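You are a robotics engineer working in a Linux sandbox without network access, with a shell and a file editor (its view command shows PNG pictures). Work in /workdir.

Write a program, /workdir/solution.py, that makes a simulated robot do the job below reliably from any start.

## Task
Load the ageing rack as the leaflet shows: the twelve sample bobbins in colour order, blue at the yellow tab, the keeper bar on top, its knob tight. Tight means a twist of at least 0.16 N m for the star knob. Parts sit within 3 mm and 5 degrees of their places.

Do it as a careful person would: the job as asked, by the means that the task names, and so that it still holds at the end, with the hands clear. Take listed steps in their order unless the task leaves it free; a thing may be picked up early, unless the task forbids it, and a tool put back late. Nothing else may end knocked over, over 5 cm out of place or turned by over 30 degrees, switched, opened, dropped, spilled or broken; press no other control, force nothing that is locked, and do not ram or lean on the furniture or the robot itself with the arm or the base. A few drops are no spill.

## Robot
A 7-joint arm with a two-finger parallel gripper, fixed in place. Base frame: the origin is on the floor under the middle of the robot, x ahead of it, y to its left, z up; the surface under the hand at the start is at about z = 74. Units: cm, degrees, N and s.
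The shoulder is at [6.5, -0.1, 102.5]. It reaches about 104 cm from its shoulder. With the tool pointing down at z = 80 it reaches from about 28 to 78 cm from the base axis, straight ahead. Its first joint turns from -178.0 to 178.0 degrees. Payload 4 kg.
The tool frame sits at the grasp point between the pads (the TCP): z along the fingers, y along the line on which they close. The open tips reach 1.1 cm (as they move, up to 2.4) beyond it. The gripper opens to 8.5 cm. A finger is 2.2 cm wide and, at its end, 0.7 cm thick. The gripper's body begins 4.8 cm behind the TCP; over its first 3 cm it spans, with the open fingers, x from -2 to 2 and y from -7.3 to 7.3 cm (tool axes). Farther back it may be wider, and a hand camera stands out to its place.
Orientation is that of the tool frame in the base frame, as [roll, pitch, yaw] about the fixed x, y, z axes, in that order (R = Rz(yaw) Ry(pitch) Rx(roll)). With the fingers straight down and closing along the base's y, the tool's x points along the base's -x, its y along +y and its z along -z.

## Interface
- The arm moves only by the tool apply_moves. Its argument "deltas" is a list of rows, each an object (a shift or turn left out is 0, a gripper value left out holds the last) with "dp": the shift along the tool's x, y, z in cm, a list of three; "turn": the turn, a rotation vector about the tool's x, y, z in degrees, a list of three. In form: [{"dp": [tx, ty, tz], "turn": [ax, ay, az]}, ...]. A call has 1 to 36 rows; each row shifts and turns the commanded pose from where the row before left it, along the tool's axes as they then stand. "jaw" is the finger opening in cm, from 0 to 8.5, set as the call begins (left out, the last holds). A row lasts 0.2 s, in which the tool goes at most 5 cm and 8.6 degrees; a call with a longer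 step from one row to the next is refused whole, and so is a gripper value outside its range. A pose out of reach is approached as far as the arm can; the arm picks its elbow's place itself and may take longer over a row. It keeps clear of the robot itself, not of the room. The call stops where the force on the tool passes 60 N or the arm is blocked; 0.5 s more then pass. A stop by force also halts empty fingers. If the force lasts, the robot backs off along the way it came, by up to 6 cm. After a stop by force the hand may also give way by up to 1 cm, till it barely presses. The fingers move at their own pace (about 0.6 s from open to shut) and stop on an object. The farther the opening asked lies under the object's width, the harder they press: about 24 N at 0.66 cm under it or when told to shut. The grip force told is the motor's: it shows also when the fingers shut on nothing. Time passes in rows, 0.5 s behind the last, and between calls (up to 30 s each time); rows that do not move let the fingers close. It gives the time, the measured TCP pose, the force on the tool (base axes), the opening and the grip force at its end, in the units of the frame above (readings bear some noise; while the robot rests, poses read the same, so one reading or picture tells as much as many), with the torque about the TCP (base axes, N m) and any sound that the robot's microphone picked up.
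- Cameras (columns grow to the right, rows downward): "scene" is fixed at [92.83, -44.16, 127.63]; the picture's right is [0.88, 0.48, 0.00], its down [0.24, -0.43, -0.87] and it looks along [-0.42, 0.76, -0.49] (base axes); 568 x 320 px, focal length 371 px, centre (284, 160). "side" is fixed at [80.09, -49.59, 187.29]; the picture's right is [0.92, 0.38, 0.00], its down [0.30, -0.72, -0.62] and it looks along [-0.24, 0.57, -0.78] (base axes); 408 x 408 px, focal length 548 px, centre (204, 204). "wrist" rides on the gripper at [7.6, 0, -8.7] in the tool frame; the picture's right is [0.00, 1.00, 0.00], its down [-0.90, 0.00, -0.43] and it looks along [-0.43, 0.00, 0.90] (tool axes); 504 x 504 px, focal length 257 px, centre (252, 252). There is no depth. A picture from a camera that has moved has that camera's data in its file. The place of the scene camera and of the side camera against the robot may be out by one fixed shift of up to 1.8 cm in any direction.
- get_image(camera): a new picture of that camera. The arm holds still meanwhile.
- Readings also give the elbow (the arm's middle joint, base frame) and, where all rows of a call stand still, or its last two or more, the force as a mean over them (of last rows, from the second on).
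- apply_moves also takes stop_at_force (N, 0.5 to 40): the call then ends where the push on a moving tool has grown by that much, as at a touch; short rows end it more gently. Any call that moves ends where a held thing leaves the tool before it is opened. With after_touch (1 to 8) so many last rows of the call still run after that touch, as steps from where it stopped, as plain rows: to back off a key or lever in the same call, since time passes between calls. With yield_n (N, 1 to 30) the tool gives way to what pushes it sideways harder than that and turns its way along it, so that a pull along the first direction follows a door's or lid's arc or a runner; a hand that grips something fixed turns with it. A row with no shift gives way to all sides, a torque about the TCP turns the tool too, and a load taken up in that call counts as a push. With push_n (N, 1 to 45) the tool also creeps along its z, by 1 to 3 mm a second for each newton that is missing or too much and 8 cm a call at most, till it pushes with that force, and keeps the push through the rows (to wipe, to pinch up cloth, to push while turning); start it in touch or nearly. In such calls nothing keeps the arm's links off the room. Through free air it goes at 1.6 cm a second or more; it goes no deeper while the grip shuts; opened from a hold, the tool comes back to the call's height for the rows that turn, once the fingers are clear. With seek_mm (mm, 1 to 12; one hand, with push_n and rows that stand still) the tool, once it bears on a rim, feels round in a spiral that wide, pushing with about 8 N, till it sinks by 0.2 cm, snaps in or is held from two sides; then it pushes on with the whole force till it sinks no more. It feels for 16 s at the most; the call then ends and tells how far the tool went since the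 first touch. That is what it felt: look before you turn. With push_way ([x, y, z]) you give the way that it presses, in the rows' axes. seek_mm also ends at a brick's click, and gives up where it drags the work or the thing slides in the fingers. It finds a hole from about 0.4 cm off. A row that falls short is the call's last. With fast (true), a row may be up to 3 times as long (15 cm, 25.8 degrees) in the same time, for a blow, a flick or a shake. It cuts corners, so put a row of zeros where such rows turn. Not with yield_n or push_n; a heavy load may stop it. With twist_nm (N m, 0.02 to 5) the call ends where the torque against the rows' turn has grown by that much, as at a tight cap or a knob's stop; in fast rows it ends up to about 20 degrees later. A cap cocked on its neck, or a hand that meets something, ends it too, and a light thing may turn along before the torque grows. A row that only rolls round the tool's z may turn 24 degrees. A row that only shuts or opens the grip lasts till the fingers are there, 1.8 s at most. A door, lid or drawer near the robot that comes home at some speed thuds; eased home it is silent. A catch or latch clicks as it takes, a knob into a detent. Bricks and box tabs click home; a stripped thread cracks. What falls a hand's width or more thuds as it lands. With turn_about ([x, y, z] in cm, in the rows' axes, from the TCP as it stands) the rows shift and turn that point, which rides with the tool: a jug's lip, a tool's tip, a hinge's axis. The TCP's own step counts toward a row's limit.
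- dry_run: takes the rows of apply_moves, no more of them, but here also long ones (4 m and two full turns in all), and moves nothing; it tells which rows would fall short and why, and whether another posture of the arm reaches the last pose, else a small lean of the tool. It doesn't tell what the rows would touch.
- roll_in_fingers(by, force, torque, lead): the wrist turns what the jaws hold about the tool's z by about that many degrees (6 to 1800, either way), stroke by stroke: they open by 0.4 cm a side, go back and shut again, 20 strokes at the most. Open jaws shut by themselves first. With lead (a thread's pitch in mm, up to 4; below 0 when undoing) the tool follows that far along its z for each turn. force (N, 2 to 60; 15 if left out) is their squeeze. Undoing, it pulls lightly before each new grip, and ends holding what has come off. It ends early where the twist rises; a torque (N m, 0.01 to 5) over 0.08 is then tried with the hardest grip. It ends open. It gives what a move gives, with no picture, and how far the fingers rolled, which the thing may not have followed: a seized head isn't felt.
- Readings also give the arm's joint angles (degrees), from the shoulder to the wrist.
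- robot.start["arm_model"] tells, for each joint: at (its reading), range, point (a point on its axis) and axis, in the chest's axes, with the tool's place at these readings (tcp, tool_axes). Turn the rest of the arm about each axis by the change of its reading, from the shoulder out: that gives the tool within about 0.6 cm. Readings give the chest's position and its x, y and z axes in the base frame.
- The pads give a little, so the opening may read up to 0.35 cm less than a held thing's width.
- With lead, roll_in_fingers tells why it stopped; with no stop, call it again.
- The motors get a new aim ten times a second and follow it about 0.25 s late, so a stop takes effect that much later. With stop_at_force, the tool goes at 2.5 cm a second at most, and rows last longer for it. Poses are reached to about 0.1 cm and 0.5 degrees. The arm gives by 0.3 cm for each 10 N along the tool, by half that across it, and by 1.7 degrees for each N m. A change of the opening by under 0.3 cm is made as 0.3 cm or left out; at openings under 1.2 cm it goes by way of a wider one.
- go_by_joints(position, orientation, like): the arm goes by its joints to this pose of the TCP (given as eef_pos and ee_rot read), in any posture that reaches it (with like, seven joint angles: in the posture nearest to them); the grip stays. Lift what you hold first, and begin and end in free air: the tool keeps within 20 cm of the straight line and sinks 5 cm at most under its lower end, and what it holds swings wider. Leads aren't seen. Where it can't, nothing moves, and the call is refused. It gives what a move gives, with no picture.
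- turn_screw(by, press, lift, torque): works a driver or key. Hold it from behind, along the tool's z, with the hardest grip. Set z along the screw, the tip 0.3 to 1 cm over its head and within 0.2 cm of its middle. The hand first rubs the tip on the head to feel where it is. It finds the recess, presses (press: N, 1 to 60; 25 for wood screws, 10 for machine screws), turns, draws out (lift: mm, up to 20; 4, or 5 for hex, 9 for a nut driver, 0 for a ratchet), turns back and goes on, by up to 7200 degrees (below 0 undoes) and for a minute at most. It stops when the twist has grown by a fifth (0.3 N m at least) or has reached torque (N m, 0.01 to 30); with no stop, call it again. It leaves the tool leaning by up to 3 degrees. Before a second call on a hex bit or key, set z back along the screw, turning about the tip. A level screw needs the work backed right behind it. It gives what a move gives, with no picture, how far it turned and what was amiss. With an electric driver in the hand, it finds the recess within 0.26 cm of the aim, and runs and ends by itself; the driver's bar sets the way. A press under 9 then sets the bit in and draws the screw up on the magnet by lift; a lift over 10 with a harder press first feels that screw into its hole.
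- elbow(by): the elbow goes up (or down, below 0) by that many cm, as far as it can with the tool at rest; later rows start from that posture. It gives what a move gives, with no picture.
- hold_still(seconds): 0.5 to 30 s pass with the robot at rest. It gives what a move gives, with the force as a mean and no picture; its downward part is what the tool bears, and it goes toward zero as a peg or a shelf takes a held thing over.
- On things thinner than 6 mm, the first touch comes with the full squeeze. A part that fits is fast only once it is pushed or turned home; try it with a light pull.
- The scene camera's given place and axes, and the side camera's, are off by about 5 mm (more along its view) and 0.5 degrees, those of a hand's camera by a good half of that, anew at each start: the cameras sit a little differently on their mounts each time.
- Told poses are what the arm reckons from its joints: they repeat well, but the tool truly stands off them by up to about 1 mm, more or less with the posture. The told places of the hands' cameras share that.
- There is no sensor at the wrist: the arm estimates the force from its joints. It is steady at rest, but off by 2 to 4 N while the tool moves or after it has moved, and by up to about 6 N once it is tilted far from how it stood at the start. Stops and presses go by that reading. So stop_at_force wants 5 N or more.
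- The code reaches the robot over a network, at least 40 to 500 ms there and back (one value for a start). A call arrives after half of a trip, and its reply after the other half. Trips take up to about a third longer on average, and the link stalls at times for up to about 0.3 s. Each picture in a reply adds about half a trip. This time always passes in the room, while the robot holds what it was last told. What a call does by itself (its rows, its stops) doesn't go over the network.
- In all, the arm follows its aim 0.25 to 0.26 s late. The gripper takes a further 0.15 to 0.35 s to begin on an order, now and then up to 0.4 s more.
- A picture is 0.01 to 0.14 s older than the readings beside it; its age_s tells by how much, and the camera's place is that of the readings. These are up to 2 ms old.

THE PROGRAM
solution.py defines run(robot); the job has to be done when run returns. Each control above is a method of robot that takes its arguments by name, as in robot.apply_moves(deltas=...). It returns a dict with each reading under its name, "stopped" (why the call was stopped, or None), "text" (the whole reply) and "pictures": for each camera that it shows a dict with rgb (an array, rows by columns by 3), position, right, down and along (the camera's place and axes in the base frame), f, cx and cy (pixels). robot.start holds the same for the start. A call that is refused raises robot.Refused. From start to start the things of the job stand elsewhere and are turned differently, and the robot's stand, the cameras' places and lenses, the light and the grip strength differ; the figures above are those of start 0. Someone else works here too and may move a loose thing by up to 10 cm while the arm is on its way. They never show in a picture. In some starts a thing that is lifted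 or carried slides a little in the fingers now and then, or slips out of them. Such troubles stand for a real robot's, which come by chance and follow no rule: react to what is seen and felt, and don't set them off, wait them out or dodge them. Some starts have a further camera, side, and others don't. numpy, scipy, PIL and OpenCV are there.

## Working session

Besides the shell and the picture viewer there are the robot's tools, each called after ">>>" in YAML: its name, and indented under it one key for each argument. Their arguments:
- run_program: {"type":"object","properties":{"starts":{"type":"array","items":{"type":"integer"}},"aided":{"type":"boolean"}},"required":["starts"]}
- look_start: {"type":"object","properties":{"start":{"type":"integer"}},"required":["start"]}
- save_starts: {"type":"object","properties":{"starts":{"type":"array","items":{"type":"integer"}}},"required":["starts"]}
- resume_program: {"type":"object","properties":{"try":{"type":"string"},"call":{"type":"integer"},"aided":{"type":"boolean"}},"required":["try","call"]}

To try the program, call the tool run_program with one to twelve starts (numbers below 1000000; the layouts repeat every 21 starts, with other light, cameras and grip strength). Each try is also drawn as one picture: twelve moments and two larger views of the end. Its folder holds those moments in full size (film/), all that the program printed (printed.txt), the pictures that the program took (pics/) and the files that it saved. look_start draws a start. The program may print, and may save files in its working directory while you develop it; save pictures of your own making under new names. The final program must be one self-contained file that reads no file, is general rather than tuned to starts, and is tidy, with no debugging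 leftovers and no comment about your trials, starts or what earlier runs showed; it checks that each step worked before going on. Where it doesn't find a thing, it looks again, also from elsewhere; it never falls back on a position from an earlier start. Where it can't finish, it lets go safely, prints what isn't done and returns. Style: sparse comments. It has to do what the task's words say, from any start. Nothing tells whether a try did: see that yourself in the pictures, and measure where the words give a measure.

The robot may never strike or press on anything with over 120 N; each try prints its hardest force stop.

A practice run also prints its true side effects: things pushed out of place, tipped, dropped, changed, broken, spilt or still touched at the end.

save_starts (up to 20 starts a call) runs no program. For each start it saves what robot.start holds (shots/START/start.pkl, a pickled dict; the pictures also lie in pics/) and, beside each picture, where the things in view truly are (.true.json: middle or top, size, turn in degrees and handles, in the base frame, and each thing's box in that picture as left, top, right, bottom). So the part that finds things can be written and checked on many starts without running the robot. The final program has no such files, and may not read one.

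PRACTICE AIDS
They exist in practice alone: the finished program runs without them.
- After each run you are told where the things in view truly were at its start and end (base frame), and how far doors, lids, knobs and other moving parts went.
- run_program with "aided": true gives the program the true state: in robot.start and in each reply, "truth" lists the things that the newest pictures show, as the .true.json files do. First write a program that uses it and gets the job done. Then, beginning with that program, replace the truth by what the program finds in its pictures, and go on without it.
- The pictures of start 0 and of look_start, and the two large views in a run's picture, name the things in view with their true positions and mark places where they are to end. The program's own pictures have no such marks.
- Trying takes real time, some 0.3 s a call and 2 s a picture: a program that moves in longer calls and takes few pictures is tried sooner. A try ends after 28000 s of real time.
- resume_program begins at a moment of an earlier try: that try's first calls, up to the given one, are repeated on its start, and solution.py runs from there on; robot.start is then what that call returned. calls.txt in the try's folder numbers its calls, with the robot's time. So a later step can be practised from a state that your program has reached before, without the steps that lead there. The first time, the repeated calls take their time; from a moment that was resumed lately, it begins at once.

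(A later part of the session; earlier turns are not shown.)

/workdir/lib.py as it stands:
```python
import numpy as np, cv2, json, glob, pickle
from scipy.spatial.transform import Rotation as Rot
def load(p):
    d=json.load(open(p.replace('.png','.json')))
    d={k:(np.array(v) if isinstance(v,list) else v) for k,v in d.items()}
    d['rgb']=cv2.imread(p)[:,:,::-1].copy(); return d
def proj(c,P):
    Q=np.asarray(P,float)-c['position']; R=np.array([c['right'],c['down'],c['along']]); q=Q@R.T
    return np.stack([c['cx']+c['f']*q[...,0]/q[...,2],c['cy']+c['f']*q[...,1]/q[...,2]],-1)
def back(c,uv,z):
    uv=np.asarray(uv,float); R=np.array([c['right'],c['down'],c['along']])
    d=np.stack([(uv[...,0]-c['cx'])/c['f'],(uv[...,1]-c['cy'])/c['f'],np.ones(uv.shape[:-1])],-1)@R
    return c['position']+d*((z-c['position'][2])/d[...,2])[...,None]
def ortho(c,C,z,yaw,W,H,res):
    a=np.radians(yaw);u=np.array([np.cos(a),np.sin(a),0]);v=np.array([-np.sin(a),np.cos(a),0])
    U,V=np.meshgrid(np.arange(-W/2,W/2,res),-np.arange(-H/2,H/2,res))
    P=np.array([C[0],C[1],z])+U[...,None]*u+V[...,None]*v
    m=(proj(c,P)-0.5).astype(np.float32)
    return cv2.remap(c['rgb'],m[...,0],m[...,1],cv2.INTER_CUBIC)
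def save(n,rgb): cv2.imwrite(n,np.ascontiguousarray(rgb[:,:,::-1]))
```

View /workdir/v/a.png

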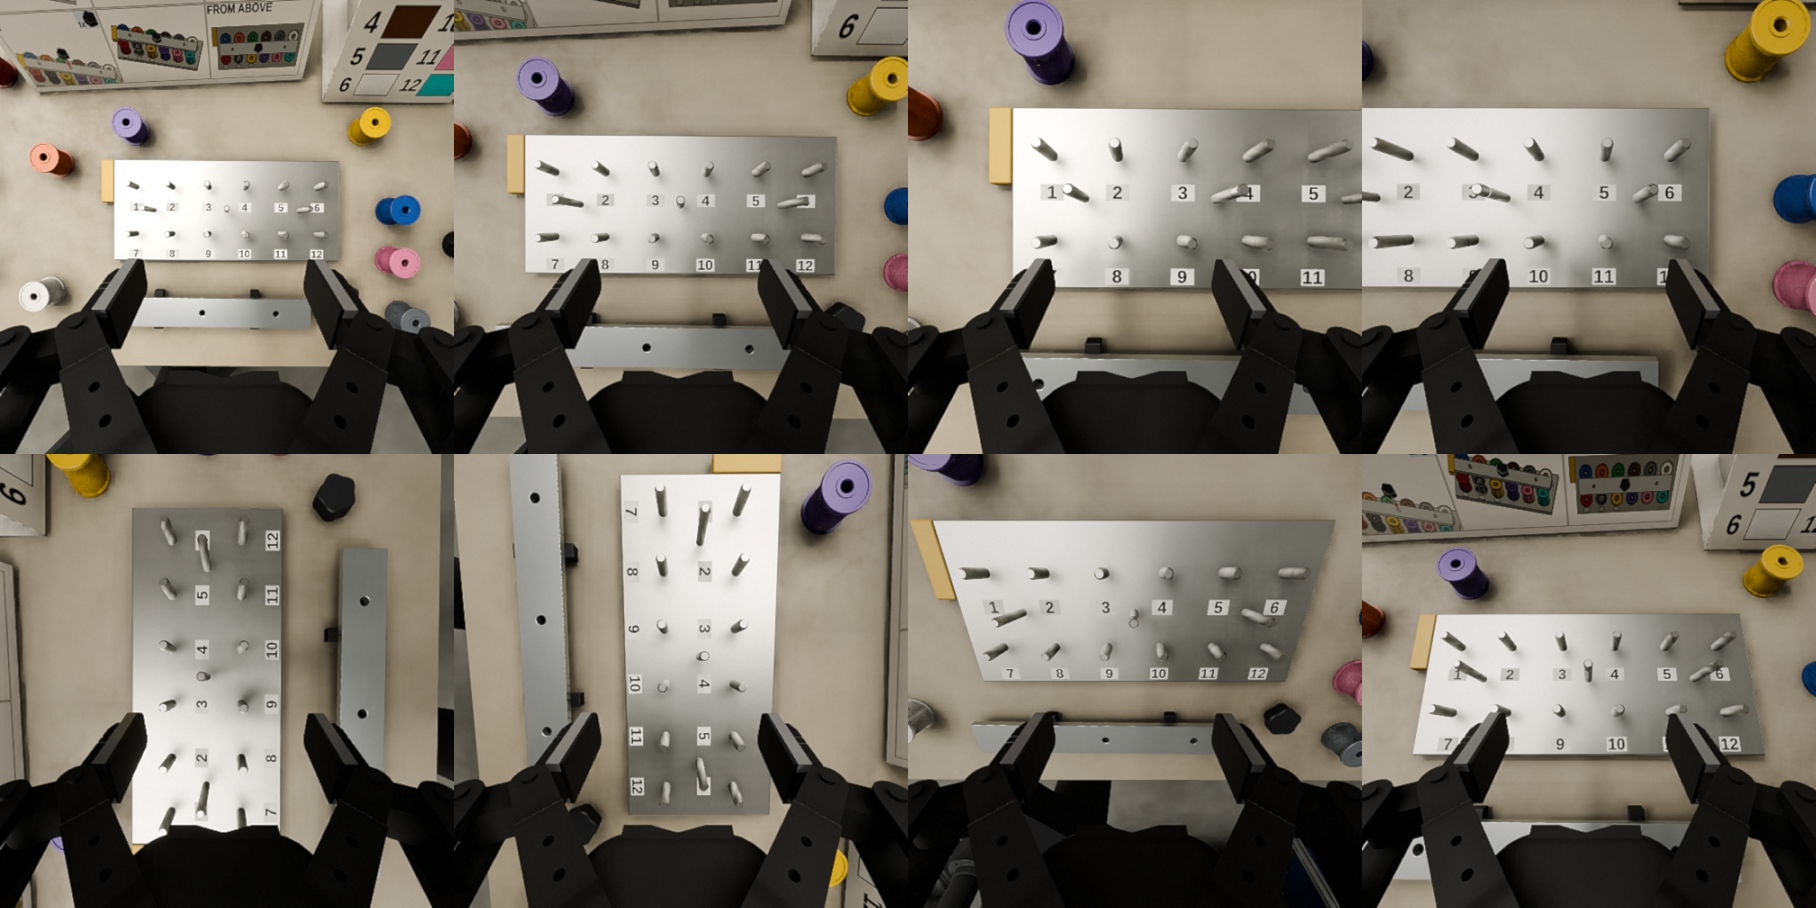

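View /workdir/v/b.png

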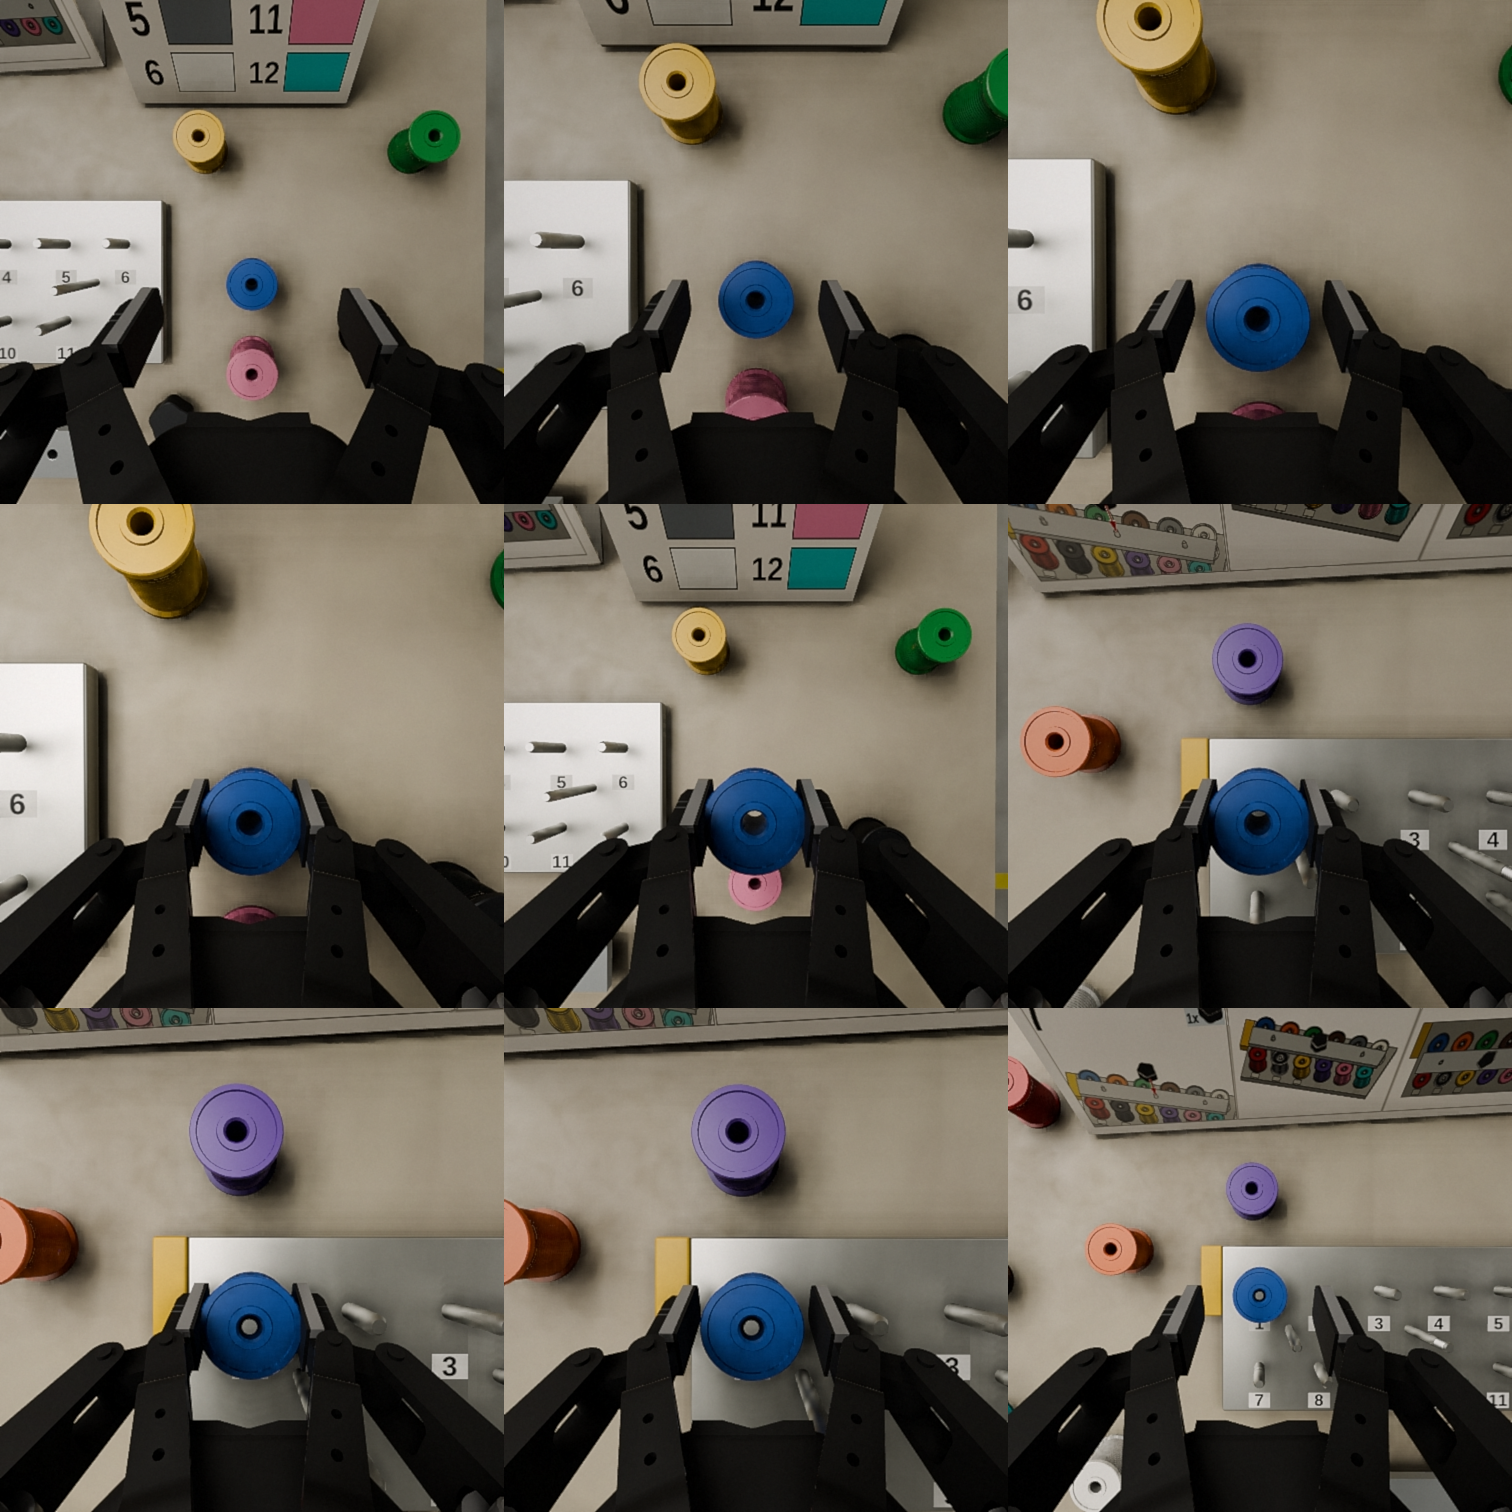

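```bash
cd /workdir; cat > ba0.py <<'E'
from lib import *
from scipy.optimize import least_squares
from scipy import ndimage as ndi
u=np.array([1,-1,0])/2**.5; v=np.array([1,1,0])/2**.5;Z=np.array([0,0,1.])
C=np.array([51.6,30.4,75.2])+u*1.0
files=sorted(glob.glob('runs/004_start1/pics/*wrist.png'))[1:9]+sorted(glob.glob('runs/003_start1/pics/*wrist.png'))[6:10]
lab=np.array([[-14+5.6*(k%6),(3.6 if k<6 else -3.6)-3.2] for k in range(12)])
obs=[];cams=[];tiles=[]
for i,f in enumerate(files):
    c=load(f);cams.append(c);row=[]
    for k in range(12):
        P=C+lab[k,0]*u+lab[k,1]*v
        o=ortho(c,P,75.2,-45,3,2.4,0.04); g=o.astype(np.float32).mean(2)
        bg=cv2.morphologyEx(g,cv2.MORPH_CLOSE,np.ones((15,15),np.uint8))
        ink=np.clip((bg-g)/(bg+5),0,1)
        row.append(o)
        yy,xx=np.mgrid[:g.shape[0],:g.shape[1]]; X=-1.5+xx*.04;Y=1.2-yy*.04
        cx=cy=0
        for it in range(5):
            m=(abs(X-cx)<(0.9 if k>=9 else 0.6))&(abs(Y-cy)<0.68)
            w=np.clip(ink-0.08,0,1)*m
            if w.sum()<1e-3: break
            cx,cy=(w*X).sum()/w.sum(),(w*Y).sum()/w.sum()
        if w.sum()>5 and g.min()>5: obs.append((i,k,*proj(c,P+cx*u+cy*v)))
    tiles.append(np.hstack(row))
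save('v/a.png',np.vstack(tiles))
obs=np.array(obs);print(len(obs))
def cam(c,x):
    R=np.array([c['right'],c['down'],c['along']]).T; d=dict(c)
    d['position']=c['position']+R@x[:3]; R=R@Rot.from_rotvec(x[3:6],degrees=True).as_matrix()
    d['right'],d['down'],d['along']=R.T; d['f']=c['f']*(1+x[6]); return d
def res(x):
    L=x[9:].reshape(12,2); out=[]
    for i,k,a,b in obs:
        c=cam(cams[int(i)],x); P=C+L[int(k),0]*u+L[int(k),1]*v+Z*x[8]
        p=proj(c,P)-252; p=p*(1+x[7]*(p@p)/256.7**2)+252
        out+=list(p-[a,b])
    return np.array(out)
x0=np.r_[np.zeros(9),lab.ravel()]
s=least_squares(res,x0,loss='cauchy',f_scale=0.3)
r=res(s.x).reshape(-1,2); print(s.x[:9].round(4)); print((s.x[9:].reshape(12,2)-lab).round(3)); print(np.median(abs(r),0))
for i in range(len(files)): print(i,np.median(r[obs[:,0]==i],0).round(2),np.median(abs(r[obs[:,0]==i]),0).round(2))
np.save('x_start1.npy',s.x)
E
python3 ba0.py
```

```text
118
[ 0.0992  0.2013 -0.2505 -0.097  -0.1311 -0.1116 -0.0005 -0.001  -0.0769]
[[-0.023  0.003]
 [-0.015  0.045]
 [ 0.024  0.077]
 [ 0.038  0.062]
 [-0.013  0.089]
 [-0.04   0.066]
 [-0.007  0.199]
 [-0.025  0.066]
 [-0.006  0.09 ]
 [ 0.046  0.051]
 [-0.011  0.022]
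 [ 0.046  0.04 ]]
[0.08427117 0.14215574]
0 [-0.   -0.12] [0.06 0.19]
1 [-0.08  0.01] [0.11 0.16]
2 [-0.08 -0.01] [0.08 0.06]
3 [0.   0.03] [0.09 0.14]
4 [-0.04 -0.06] [0.09 0.09]
5 [-0.01 -0.08] [0.07 0.11]
6 [ 0.1  -0.04] [0.1  0.08]
7 [0.02 0.05] [0.05 0.16]
8 [-0.07  0.25] [0.07 0.3 ]
9 [-0.09  0.11] [0.09 0.13]
10 [ 0.05 -0.48] [0.1  0.48]
11 [-0.01  0.12] [0.06 0.13]
```

View /workdir/v/a.png

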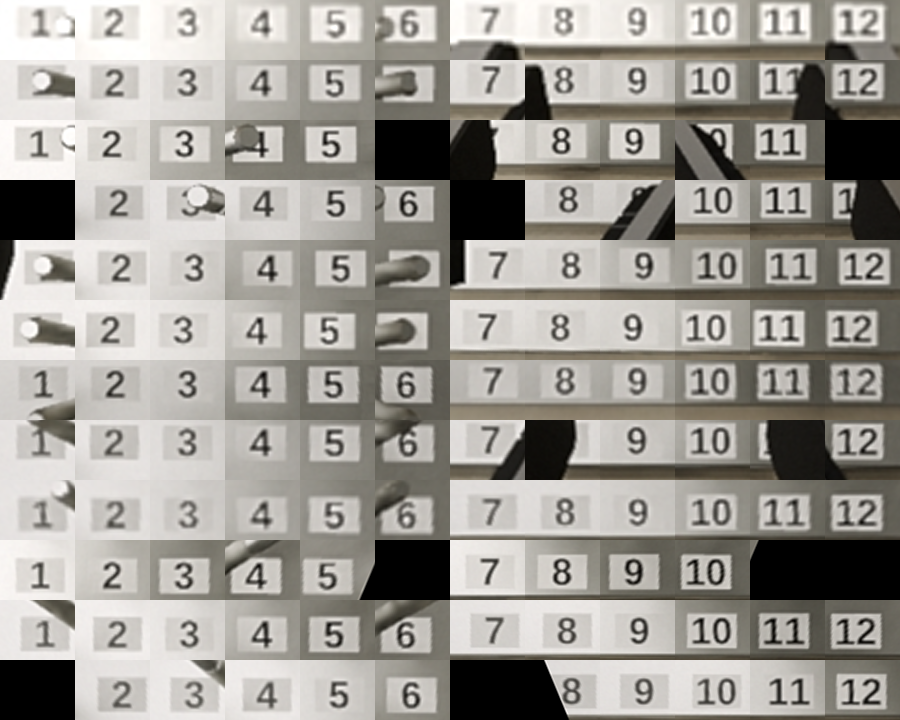

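```bash
cd /workdir; cat >> lib.py <<'E'
def fixcam(c,x):
    R=np.array([c['right'],c['down'],c['along']]).T; d=dict(c)
    d['position']=c['position']+R@x[:3]; R=R@Rot.from_rotvec(x[3:6],degrees=True).as_matrix()
    d['right'],d['down'],d['along']=R.T; return d
u=np.array([1,-1,0])/2**.5; v=np.array([1,1,0])/2**.5;Z=np.array([0,0,1.])
def grid(o,res,step=1):
    o=o.copy();H,W=o.shape[:2]
    for k in np.arange(-50,50,step):
        for j in np.arange(-50,50,step):
            x=int(round(W/2+k/res));y=int(round(H/2+j/res))
            if 0<=x<W and 0<=y<H: cv2.circle(o,(x,y),2 if k==0 and j==0 else 1,(255,0,0),-1)
    return o
E
python3 - <<'E'
from lib import *
x=np.load('x_start1.npy')
C=np.array([51.6,30.4,75.2])+u*1.0
F=sorted(glob.glob('runs/004_start1/pics/*wrist.png'))
cams=[fixcam(load(f),x) for f in F]
rows=[]
for (a,b,z) in [(-2.8,3.6,78.4),(2.8,-3.6,78.4),(0,0,80.35),(-11.2,0,80.35),(11.2,0,80.35)]:
    P=C+a*u+b*v
    rows.append(np.hstack([grid(ortho(cams[i],P,z,-45,2.4,2.4,0.015),0.015,0.4) for i in (2,3,4,5,6,7,8)]))
save('v/a.png',np.vstack(rows))
G=sorted(glob.glob('runs/003_start1/pics/*wrist.png'))
c=fixcam(load(G[10]),x); o1=grid(ortho(c,(38.7,21.2),75.93,-45,36,8,0.025),0.025)
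c=fixcam(load(G[11]),x); o2=grid(ortho(c,(56.1,7.6),75.93,-45,6,6,0.0125),0.0125,.5)
o3=grid(ortho(cams[12],(70.7,11.5),77.55,-45,6,6,0.0125),0.0125,.5)
c=fixcam(load(G[9]),x); o4=grid(ortho(c,(56.1,7.6),75.93,-45,6,6,0.0125),0.0125,.5)
save('v/b.png',np.vstack([o1,np.hstack([o2,o4,o3])]))
E
```

```text
(no output)
```

View /workdir/v/a.png

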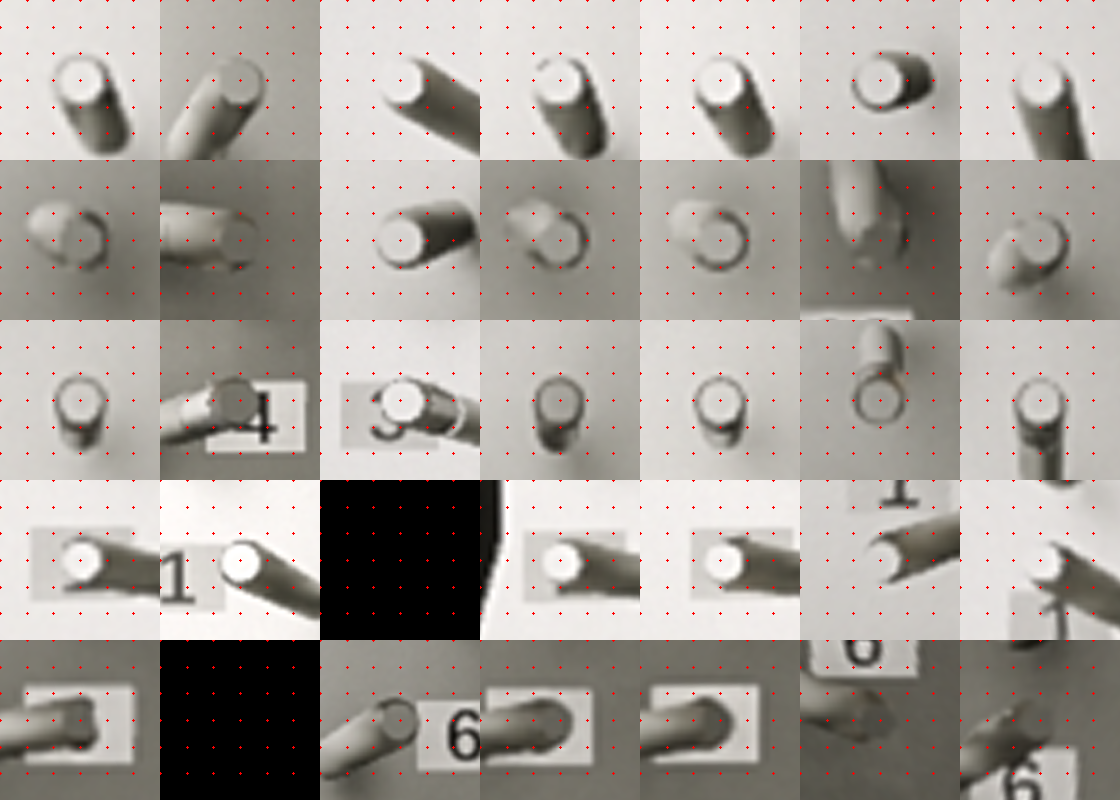

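View /workdir/v/b.png

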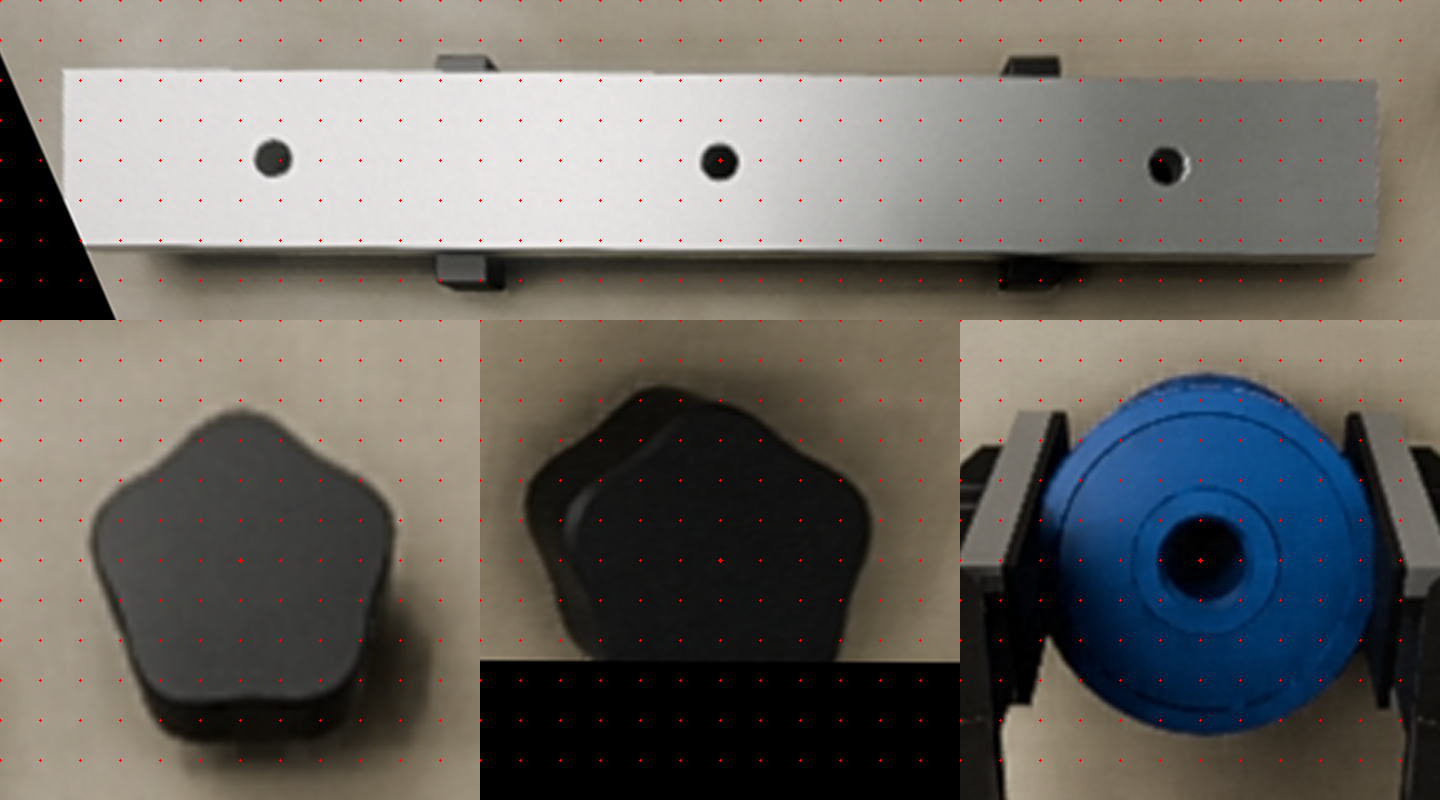

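```bash
cd /workdir; python3 - <<'E'
from lib import *
tiles=[]
for s,cam in [(8,'scene'),(7,'scene'),(14,'scene'),(8,'side'),(11,'side'),(19,'scene'),(12,'side'),(5,'side')]:
    d=pickle.load(open(f'shots/{s}/start.pkl','rb')); c=d['pictures'][cam]
    p=np.array(d['eef_pos']);R=Rot.from_euler('xyz',d['ee_rot'],degrees=True).as_matrix()
    q=proj(c,p+R@[2,0,-8]); dist=(p-c['position'])@c['along']; sc=420/(34*c['f']/dist)
    M=np.array([[sc,0,210-sc*(q[0]-.5)],[0,sc,210-sc*(q[1]-.5)]])
    o=cv2.warpAffine(c['rgb'],M,(420,420),flags=cv2.INTER_CUBIC); o=(255*(o/255.)**0.55).astype(np.uint8)
    for P in [(0,0,0),(7.6,0,-8.7),(7.6,5,-8.7),(7.6,-5,-8.7),(0,7.3,-4.8),(0,-7.3,-4.8),(0,0,-14.2)]:
        w=(proj(c,p+R@P)-q)*sc+210; cv2.circle(o,(int(w[0]),int(w[1])),3,(255,0,0),-1)
    tiles.append(o)
save('v/a.png',np.vstack([np.hstack(tiles[:4]),np.hstack(tiles[4:])]))
E
```

```text
(no output)
```

View /workdir/v/a.png

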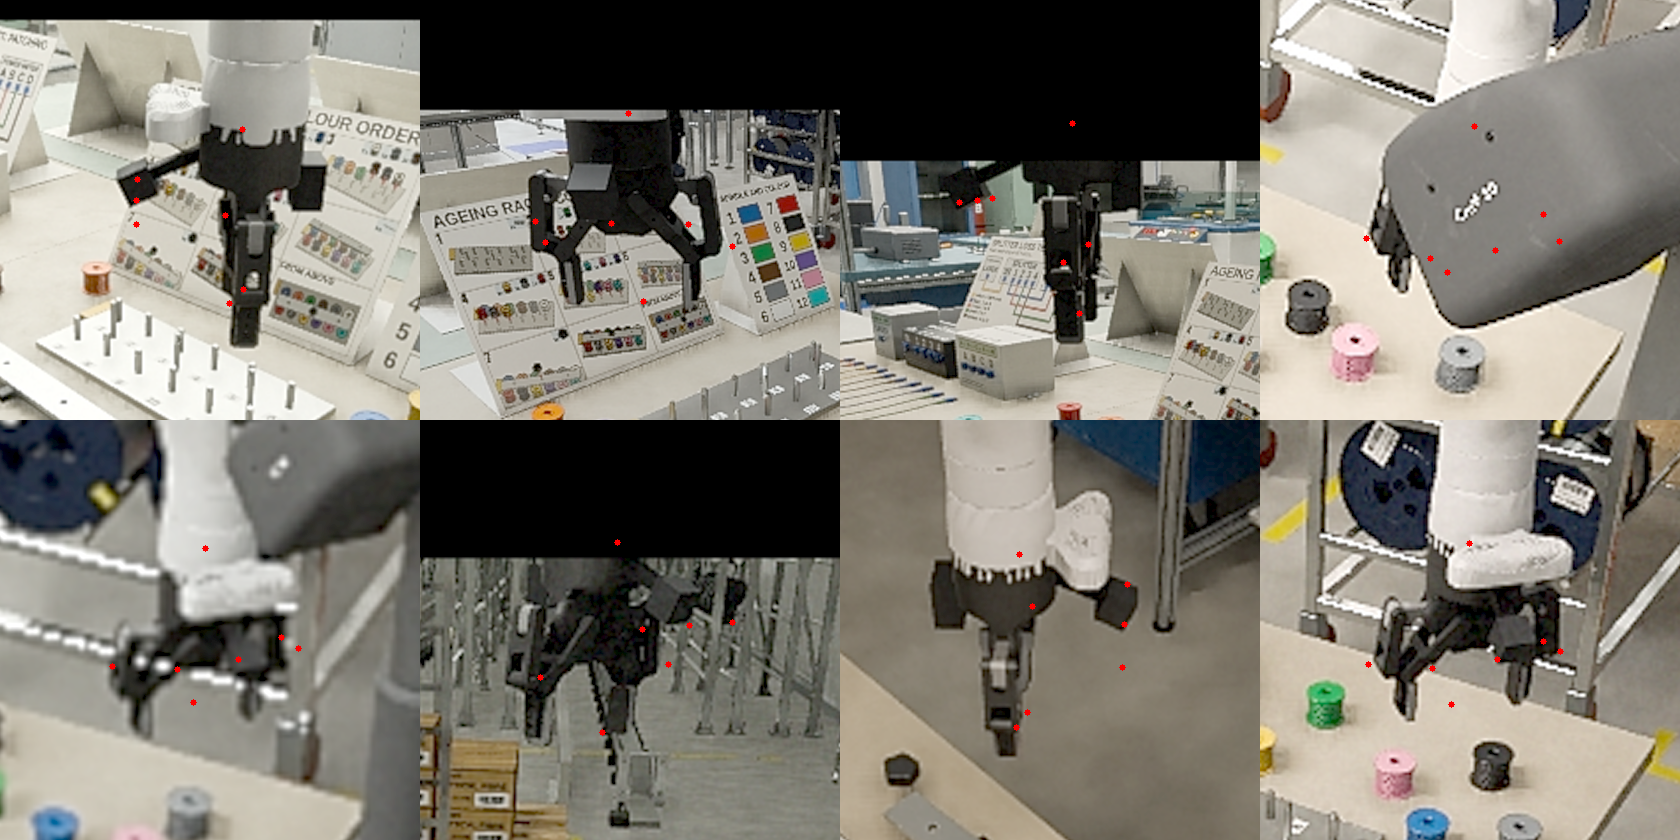

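```bash
mkdir -p /workdir/src; cd /workdir/src; cat > a_core.py <<'E'
"""Load the ageing rack: twelve bobbins in colour order, the keeper bar, the star knob."""
import cv2
import numpy as np
from scipy import ndimage
from scipy.optimize import least_squares, linear_sum_assignment
from scipy.spatial.transform import Rotation

UP = np.array([0.0, 0.0, 1.0])
ORDER = ("blue", "orange", "green", "brown", "grey", "white",
         "red", "black", "yellow", "purple", "pink", "teal")

# Sizes in cm. The rack's frame: origin on the plate under the stud, x away from the tab.
TABLE_GUESS = 74.0
PLATE = (17.5, 7.8, 1.2)
SPINDLES = np.array([[5.6 * (k % 6 - 2.5), 3.6 if k < 6 else -3.6, 0.0] for k in range(12)])
SPINDLE_H, PIN_H, PIN_X = 3.2, 5.2, 11.2
BOBBIN_R, BOBBIN_H, BORE_R = 2.2, 3.6, 0.52
BAR = (16.5, 2.2, 0.8)
BAR_REST, BAR_HOLE_R = 1.2, 0.46
KNOB_R, KNOB_LOBE, KNOB_H = 1.76, 0.17, 2.0
CARD_LEAN = np.radians(28)

CAMERA = np.array([7.6, 0.0, -8.7])
WRIST = 31.0
LEAN = 25.0  # at this lean of the tool the hand camera looks straight down


class Failed(Exception):
    """A step that could not be done."""


def flat(angle):
    return np.array([np.cos(np.radians(angle)), np.sin(np.radians(angle)), 0.0])


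def turn(vector):
    return Rotation.from_rotvec(vector, degrees=True).as_matrix()


def yawed(angle):
    return turn(UP * angle)


def wrap(angle, period=360.0):
    return (angle + period / 2) % period - period / 2


def bearing(vector):
    return float(np.degrees(np.arctan2(vector[1], vector[0])))


def apart(a, b):
    return float(np.hypot(a[0] - b[0], a[1] - b[1]))


def slope(axis):
    return float(np.degrees(np.arctan2(np.hypot(axis[0], axis[1]), abs(axis[2]))))


def at_height(point, z):
    return np.array([point[0], point[1], z])


def attitude(head, lean):
    """Tool axes with the camera on the side `head` and the fingers leaning that way."""
    return yawed(head) @ np.diag([1.0, -1.0, -1.0]) @ turn([0, lean, 0])


# ---------------------------------------------------------------- clearance

def tip_reach(opening):
    """How far the finger tips stand beyond the TCP."""
    return np.sqrt(5.75 ** 2 - (opening / 2 - 0.55) ** 2) - 3.3


def hand_shape(opening):
    """Spheres (x, y, z, radius) in the tool frame that cover the hand and the wrist."""
    tip, spheres = tip_reach(opening), []
    outline = ((0.35, 0.75), (1.0, 0.8), (1.8, 1.2), (2.6, 1.7), (3.5, 2.3), (4.6, 3.1), (5.6, 3.1))
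    for side in (-1, 1):
        for back, thick in outline:
            for x in (-0.75, 0.0, 0.75) if back < 2 else (-1.0, 0.0, 1.0):
                spheres.append((x, side * (opening / 2 + thick - 0.35), tip - back, 0.37))
        spheres += [(0, side * 5.3, -6.5, 2.0), (0, side * 5.2, -8.5, 2.0), (0, side * 2.3, -6.6, 2.0),
                    (6.0, side * 3.0, -15.5, 2.4)]
    spheres += [(8.1, 0, -9.9, 2.1), (5.2, 0, -11.5, 1.4), (-4.6, 0, -10.0, 2.3), (0, 0, -10.5, 4.0)]
    spheres += [(0, 0, -z, 4.9) for z in (15, 19, 23, 27, 31)]
    return np.array(spheres)


def post(centre, radius, top):
    def distance(points):
        side = np.hypot(points[:, 0] - centre[0], points[:, 1] - centre[1]) - radius
        return outside(side, points[:, 2] - top)
    return distance


def slab(centre, yaw, half_x, half_y, top):
    axes = yawed(yaw)

    def distance(points):
        local = (points - centre) @ axes
        return outside(abs(local[:, 0]) - half_x, abs(local[:, 1]) - half_y, points[:, 2] - top)
    return distance


def wedge(foot, yaw, half_x, height):
    """A card that leans back from the middle of its lower edge, with its stand."""
    axes = yawed(yaw)

    def distance(points):
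        x, y, z = ((points - foot) @ axes).T
        front = z * np.sin(CARD_LEAN) - y * np.cos(CARD_LEAN)
        return outside(abs(x) - half_x, np.maximum(front, y - 0.75 * height), z - height)
    return distance


def outside(*gaps):
    gaps = np.array(gaps)
    return np.linalg.norm(np.maximum(gaps, 0), axis=0) + np.minimum(gaps.max(0), 0)


def clearance(poses, shape, solids):
    points = np.concatenate([p + shape[:, :3] @ axes.T for p, axes in poses])
    radii = np.tile(shape[:, 3], len(poses))
    return min((float((solid(points) - radii).min()) for solid in solids), default=99.0)


# ---------------------------------------------------------------- the arm

class Arm:
    """Keeps the commanded pose (p, axes) and the last reading."""

    def __init__(self, robot):
        self.robot = robot
        self.reading = robot.start
        self.p, self.axes = self.measured()
        self.opening = 8.5
        first_joint = robot.start["arm_model"]["point"][0]
        self.shoulder = np.array(robot.start["chest position"]) + at_height(first_joint, 0.0)

    def measured(self):
        axes = Rotation.from_euler("xyz", self.reading["ee_rot"], degrees=True).as_matrix()
        return np.array(self.reading["eef_pos"], float), axes

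    @property
    def width(self):
        return self.reading["gripper_width"]

    def azimuth(self, p):
        return bearing(p - self.shoulder)

    def stance(self):
        """The present heading, within half a turn of the arm's own, and lean."""
        azimuth = self.azimuth(self.p)
        head = azimuth + wrap(bearing(self.axes[:, 1]) + 90 - azimuth)
        return head, float(np.degrees(np.arcsin(self.axes[2, 0])))

    def reaches(self, p, axes):
        arm = p - WRIST * axes[:, 2] - self.shoulder
        return 28.5 < np.linalg.norm(arm) < 71.8 and np.hypot(arm[0], arm[1]) > 17

    def rows(self, poses, step):
        rows, p, axes = [], self.p, self.axes
        for goal, goal_axes in poses:
            spin = Rotation.from_matrix(axes.T @ goal_axes).as_rotvec(degrees=True)
            n = int(max(1, np.ceil(np.linalg.norm(goal - p) / step), np.ceil(np.linalg.norm(spin) / 8.4)))
            for k in range(n):
                shift = (axes @ turn(spin * k / n)).T @ (goal - p) / n
                rows.append({"dp": shift.tolist(), "turn": (spin / n).tolist()})
            p, axes = goal, goal_axes
        return rows

    def run(self, rows, **options):
        """Runs rows; tells whether they all ran."""
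        if "jaw" in options:
            self.opening = options["jaw"] = float(options["jaw"])
        for first in range(0, len(rows), 36):
            part = rows[first:first + 36]
            self.reading = self.robot.apply_moves(deltas=part, **options)
            for row in part:
                self.p = self.p + self.axes @ row["dp"]
                self.axes = self.axes @ turn(row["turn"])
            trace(self, options)
            p, axes = self.measured()
            if self.reading["stopped"] or "push_n" in options or np.linalg.norm(p - self.p) > 0.6:
                self.p = p
                if abs(Rotation.from_matrix(axes.T @ self.axes).magnitude()) > np.radians(1):
                    self.axes = axes
                if self.reading["stopped"]:
                    return False
        return True

    def follow(self, poses, step=4.0, **options):
        return self.run(self.rows(poses, step), **options)

    def go(self, p, axes=None, step=4.0, **options):
        return self.follow([(np.asarray(p, float), self.axes if axes is None else axes)], step, **options)

    def rest(self, count=1, **options):
        return self.run([{"dp": [0.0] * 3, "turn": [0.0] * 3}] * count, **options)

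    def grip(self, opening):
        self.rest(jaw=opening)
        return self.width

    def by_joints(self, p, head, lean):
        axes, azimuth = attitude(head, lean), self.azimuth(p)
        self.reading = self.robot.go_by_joints(
            position=p.tolist(), orientation=Rotation.from_matrix(axes).as_euler("xyz", degrees=True).tolist(),
            like=[azimuth, 10, 0, 90, 0, 55, wrap(head - azimuth)])
        self.p, self.axes = self.measured() if self.reading["stopped"] else (p, axes)
        trace(self, {})


def glide(stops):
    """Poses along straight lines through stops (p, head, lean), a row's length apart."""
    poses = []
    for (p0, head0, lean0), (p1, head1, lean1) in zip(stops, stops[1:]):
        n = int(max(1, np.ceil(np.linalg.norm(p1 - p0) / 3.9), np.ceil(np.hypot(head1 - head0, lean1 - lean0) / 8.2)))
        for t in np.arange(1, n + 1) / n:
            poses.append((p0 + (p1 - p0) * t, attitude(head0 + (head1 - head0) * t, lean0 + (lean1 - lean0) * t)))
    return poses

E
cat > z_trace.py <<'E'


def trace(arm, options):
    l = arm.reading
    p, R = arm.measured()
    skip = ('clock','eef_pos','ee_rot','contact_force','moment','gripper_width','grip_force','joint angles','elbow','chest position','chest axes',"joints allow a turn about the tool's z of", 'mean force')
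    extra = [x[:200] for x in l['text'].split('\n') if x.split(':')[0] not in skip]
    print('  .', l['clock'], arm.p.round(2), 'hl', np.round(arm.stance()), 'err', (p - arm.p).round(2), Rotation.from_matrix(R @ arm.axes.T).as_rotvec(degrees=True).round(1),
          'q', np.round(l['joint angles']).astype(int), 'F', l['contact_force'], l['moment'], 'w', l['gripper_width'], l['grip_force'], options, *extra)
E
cat > x_aided.py <<'E'

import json
class Job:
    def __init__(s, robot):
        s.robot = robot; s.arm = Arm(robot); s.T = {}; s.note(robot.start); s.placed = set(); s.n = 0; s.log = []
    def note(s, r):
        for t in r.get('truth') or []: s.T[t['name'].replace(' sample bobbin', '')] = t
    def pic(s, tag, show=None):
        r = s.robot.get_image(camera='wrist'); s.note(r); s.n += 1
        s.log.append(dict(tag=tag, p=s.arm.reading['eef_pos'], rot=s.arm.reading['ee_rot'], w=s.arm.width, truth=r.get('truth'), known=dict(s.T)))
        json.dump(s.log, open('log.json', 'w'))
        if show: print('PIC', s.n, tag, {k: s.T[show][k] for k in ('centre', 'yaw', 'tilt')}, 'in tool', ((s.c(show) - s.arm.measured()[0]) @ s.arm.measured()[1]).round(2))
    def c(s, n): return np.array(s.T[n]['centre'], float)
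    def solids(s, but=()):
        out = [slab(s.O, -45, 18.5, 7.8, 75.2)]
        out += [post(s.O + s.Q @ sp, 0.4, 78.4) for k, sp in enumerate(SPINDLES) if k not in but]
        out += [post(s.O + s.Q @ [x, 0, 0], 0.35, 80.4) for x in (-11.2, 0, 11.2)]
        for n, t in s.T.items():
            c = s.c(n)
            if n in but: continue
            if n in ORDER: out.append(post(c, 2.2, c[2] + 1.8))
            if n == 'star knob': out.append(post(c, 2, c[2] + 1))
            if n == 'keeper bar': out.append(slab(c, t['yaw'], 16.5, 2.6, c[2] + .4))
        if 'leaflet' in s.T:
            t = s.T['leaflet']; out.append(wedge(at_height(s.c('leaflet'), 74) - flat(t['yaw'] + 90) * 9.65, t['yaw'], 21, 26.5))
        else: out.append(wedge(at_height(s.O, 74) + s.Q @ [-10, 15, 0], -45, 23, 26.5))
        out.append(wedge(at_height(s.O, 74) + s.Q @ [25, 17.2, 0], -45, 10, 23.1))
        return out
    def travel(s, p, head, lean, low=85.5, **kw):
        a = s.arm; h0, l0 = a.stance(); shape = hand_shape(max(a.width, kw.get('jaw', 0))); sol = s.solids(but=getattr(s, 'held', ()))
        best = None
        for inward in (None, 0, 8, 16):
            for extra in (0, 8, 20):
                z = max(low, min(a.p[2], p[2])) + extra
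                A, B = at_height(a.p, max(z, a.p[2])), at_height(p, max(z, p[2]))
                stops = [(a.p, h0, l0), (A, h0, l0)]
                if inward is not None:
                    m = (A + B) / 2; r = (apart(A, a.shoulder) + apart(B, a.shoulder)) / 2 - inward
                    stops.append((at_height(a.shoulder + flat(a.azimuth(m)) * r, m[2]), (h0 + head) / 2, (l0 + lean) / 2))
                stops += [(B, head, lean), (p, head, lean)]
                stops = [stops[0]] + [b for a_, b in zip(stops, stops[1:]) if np.linalg.norm(a_[0] - b[0]) + abs(a_[1] - b[1]) + abs(a_[2] - b[2]) > 1e-6]
                poses = glide(stops)
                if not poses: return
                cl = clearance(poses[1:] or poses, shape, sol); ok = np.mean([a.reaches(*q) for q in poses])
                sc = min(cl, 0.6) - 5 * (1 - ok) - 0.01 * len(poses)
                if best is None or sc > best[0]: best = (sc, poses, cl, ok)
        if best[2] < 0.3 or best[3] < 1: print('travel', best[2:])
        a.follow(best[1], **kw)
    def plan(s, p, opening, heads, leans, but, want=None):
        a = s.arm; sol = s.solids(but); shape = hand_shape(opening); best = None
        for lean in leans:
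            for head in heads:
                R = attitude(head, lean); poses = [(p + UP * d, R) for d in (0, 1.5, 3, 6, 9)]
                if not all(a.reaches(*q) for q in poses): continue
                cl = clearance(poses, shape, sol)
                sc = min(cl, 1.2) - 0.03 * abs(lean - LEAN) - 0.002 * abs(head - (a.azimuth(p) - 30 if want is None else want))
                if best is None or sc > best[0]: best = (sc, head, lean, cl)
        print('plan', np.round(best, 2))
        return best[1:3]
    def main(s):
        a = s.arm
        a.go(at_height(a.p, max(a.p[2], 110)))
        R = attitude(35, 30); a.by_joints(at_height(a.shoulder + flat(35) * 42, 112), 35, 30); s.pic('first')
        for az in (0, 70):
            if 'ageing rack' in s.T: break
            a.follow(glide([(a.p, *a.stance()), (at_height(a.shoulder + flat(az) * 42, 112), az, 30)])); s.pic('first')
        s.Q = yawed(-45); s.O = at_height(s.c('ageing rack'), 75.2) + s.Q @ [1, 0, 0]
        def look(x, y, h, head, lean, tag):
            p = s.O + s.Q @ [x, y, h] - attitude(head, lean) @ CAMERA
            a.follow(glide([(a.p, *a.stance()), (p, head, lean)])); s.pic(tag)
        for x in (-30, -15, 0, 15, 30): look(x, -10, 39, 45, 32, 'survey')
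        for x, y, h, head, lean in [(-3, -3, 32, 45, 25), (8, 0, 22, 120, 25), (0, 6, 22, 45, 0), (2, -1, 30, -45, 25), (-13, -1, 19, -45, 25), (-2, -1, 19, -45, 25), (8, -1, 19, -45, 25)]:
            look(x, y, h, head, lean, 'calib')
        for k, n in enumerate(ORDER):
            for _ in range(3):
                c = s.c(n); g = at_height(c, 76.9); az = a.azimuth(g)
                head, lean = s.plan(g, 6.6, az + np.arange(-110, 111, 10), (25, 15, 35, 45), (n,))
                s.travel(g + UP * 8, head, lean, jaw=6.6); s.pic('hover ' + n, n)
                if apart(s.c(n), c) < 0.3: break
                print('MOVED')
            a.go(g + UP * 3.5); a.go(g, step=1, stop_at_force=10); a.grip(0); s.pic('grasp ' + n, n); s.held = (n,)
            sp = s.O + s.Q @ SPINDLES[k]
            head, _ = s.plan(sp + UP * 2.9, 5.2, list(range(-65, -14, 10)) + list(range(115, 136, 10)), (lean,), (n, k), want=-45)
            s.travel(sp + UP * 7.2, head, lean); s.pic('held ' + n, n)
            if s.T[n]['centre'][2] < 79: print('LOST'); s.held = (); s.travel(a.p + UP * 20, *a.stance(), jaw=8.5); s.pic('lost ' + n, n); continue
            d = at_height(sp - s.c(n), 0)
            if np.linalg.norm(d) > 0.12: a.go(a.p + d)
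            a.go(a.p - UP * 4.6, step=0.4, stop_at_force=7)
            a.grip(5.2); s.held = ()
            a.go(a.p + UP * 8, step=2); s.pic('placed ' + n, n)
        n = 'keeper bar'
        for _ in range(3):
            c = s.c(n); head = s.T[n]['yaw']; head = -45 + wrap(head + 45, 180); R = attitude(head, 25)
            g = at_height(c, 75.2 - 0.3 + 2.47) - flat(head) * 0.3
            s.travel(g + UP * 16, head, 25, jaw=6.6); s.pic('hover bar', n)
            if apart(s.c(n), c) < 0.3: break
        a.go(g + UP * 3); s.pic('near bar', n); a.go(g, step=1, stop_at_force=10); a.grip(0); s.pic('grasp bar', n); s.held = (n,)
        off = yawed(-45 - head) @ (g - c)
        s.travel(at_height(s.O, 81.4) + off, -45, 25, low=86); s.pic('held bar', n)
        a.go(a.p - UP * 2.5, step=0.3, stop_at_force=7); s.pic('down bar', n); a.grip(5.2); s.held = ()
        a.go(a.p + UP * 12, step=2); s.pic('placed bar', n)
        n = 'star knob'
        c = s.c(n); s.travel(at_height(c, 84), a.azimuth(c) - 30, 25, jaw=6.0); s.pic('hover knob', n)
        c = s.c(n); g = at_height(c, 74 + 0.4 + 2.3); az = a.azimuth(g)
        heads = [h for h in s.T[n]['yaw'] + 18 + 36 * np.arange(-10, 11) if abs(h - az) < 110]
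        head, lean = s.plan(g, 6.0, heads, (0,), (n,))
        s.travel(g + UP * 5, head, 0); s.pic('near knob', n)
        a.go(g, step=1, stop_at_force=10); a.grip(0); s.pic('grasp knob', n); s.held = (n,)
        off = yawed(45 - head) @ (a.p - s.c(n))
        s.travel(at_height(s.O, 80.4 + 0.5 + 1) + off, 45, 0); s.pic('held knob', n)
        a.go(a.p - UP * 1.4, step=0.2, stop_at_force=6); s.pic('down knob', n)


def run(robot):
    Job(robot).main()
E
cat a_core.py x_aided.py z_trace.py > ../solution.py
```

```text
(no output)
```

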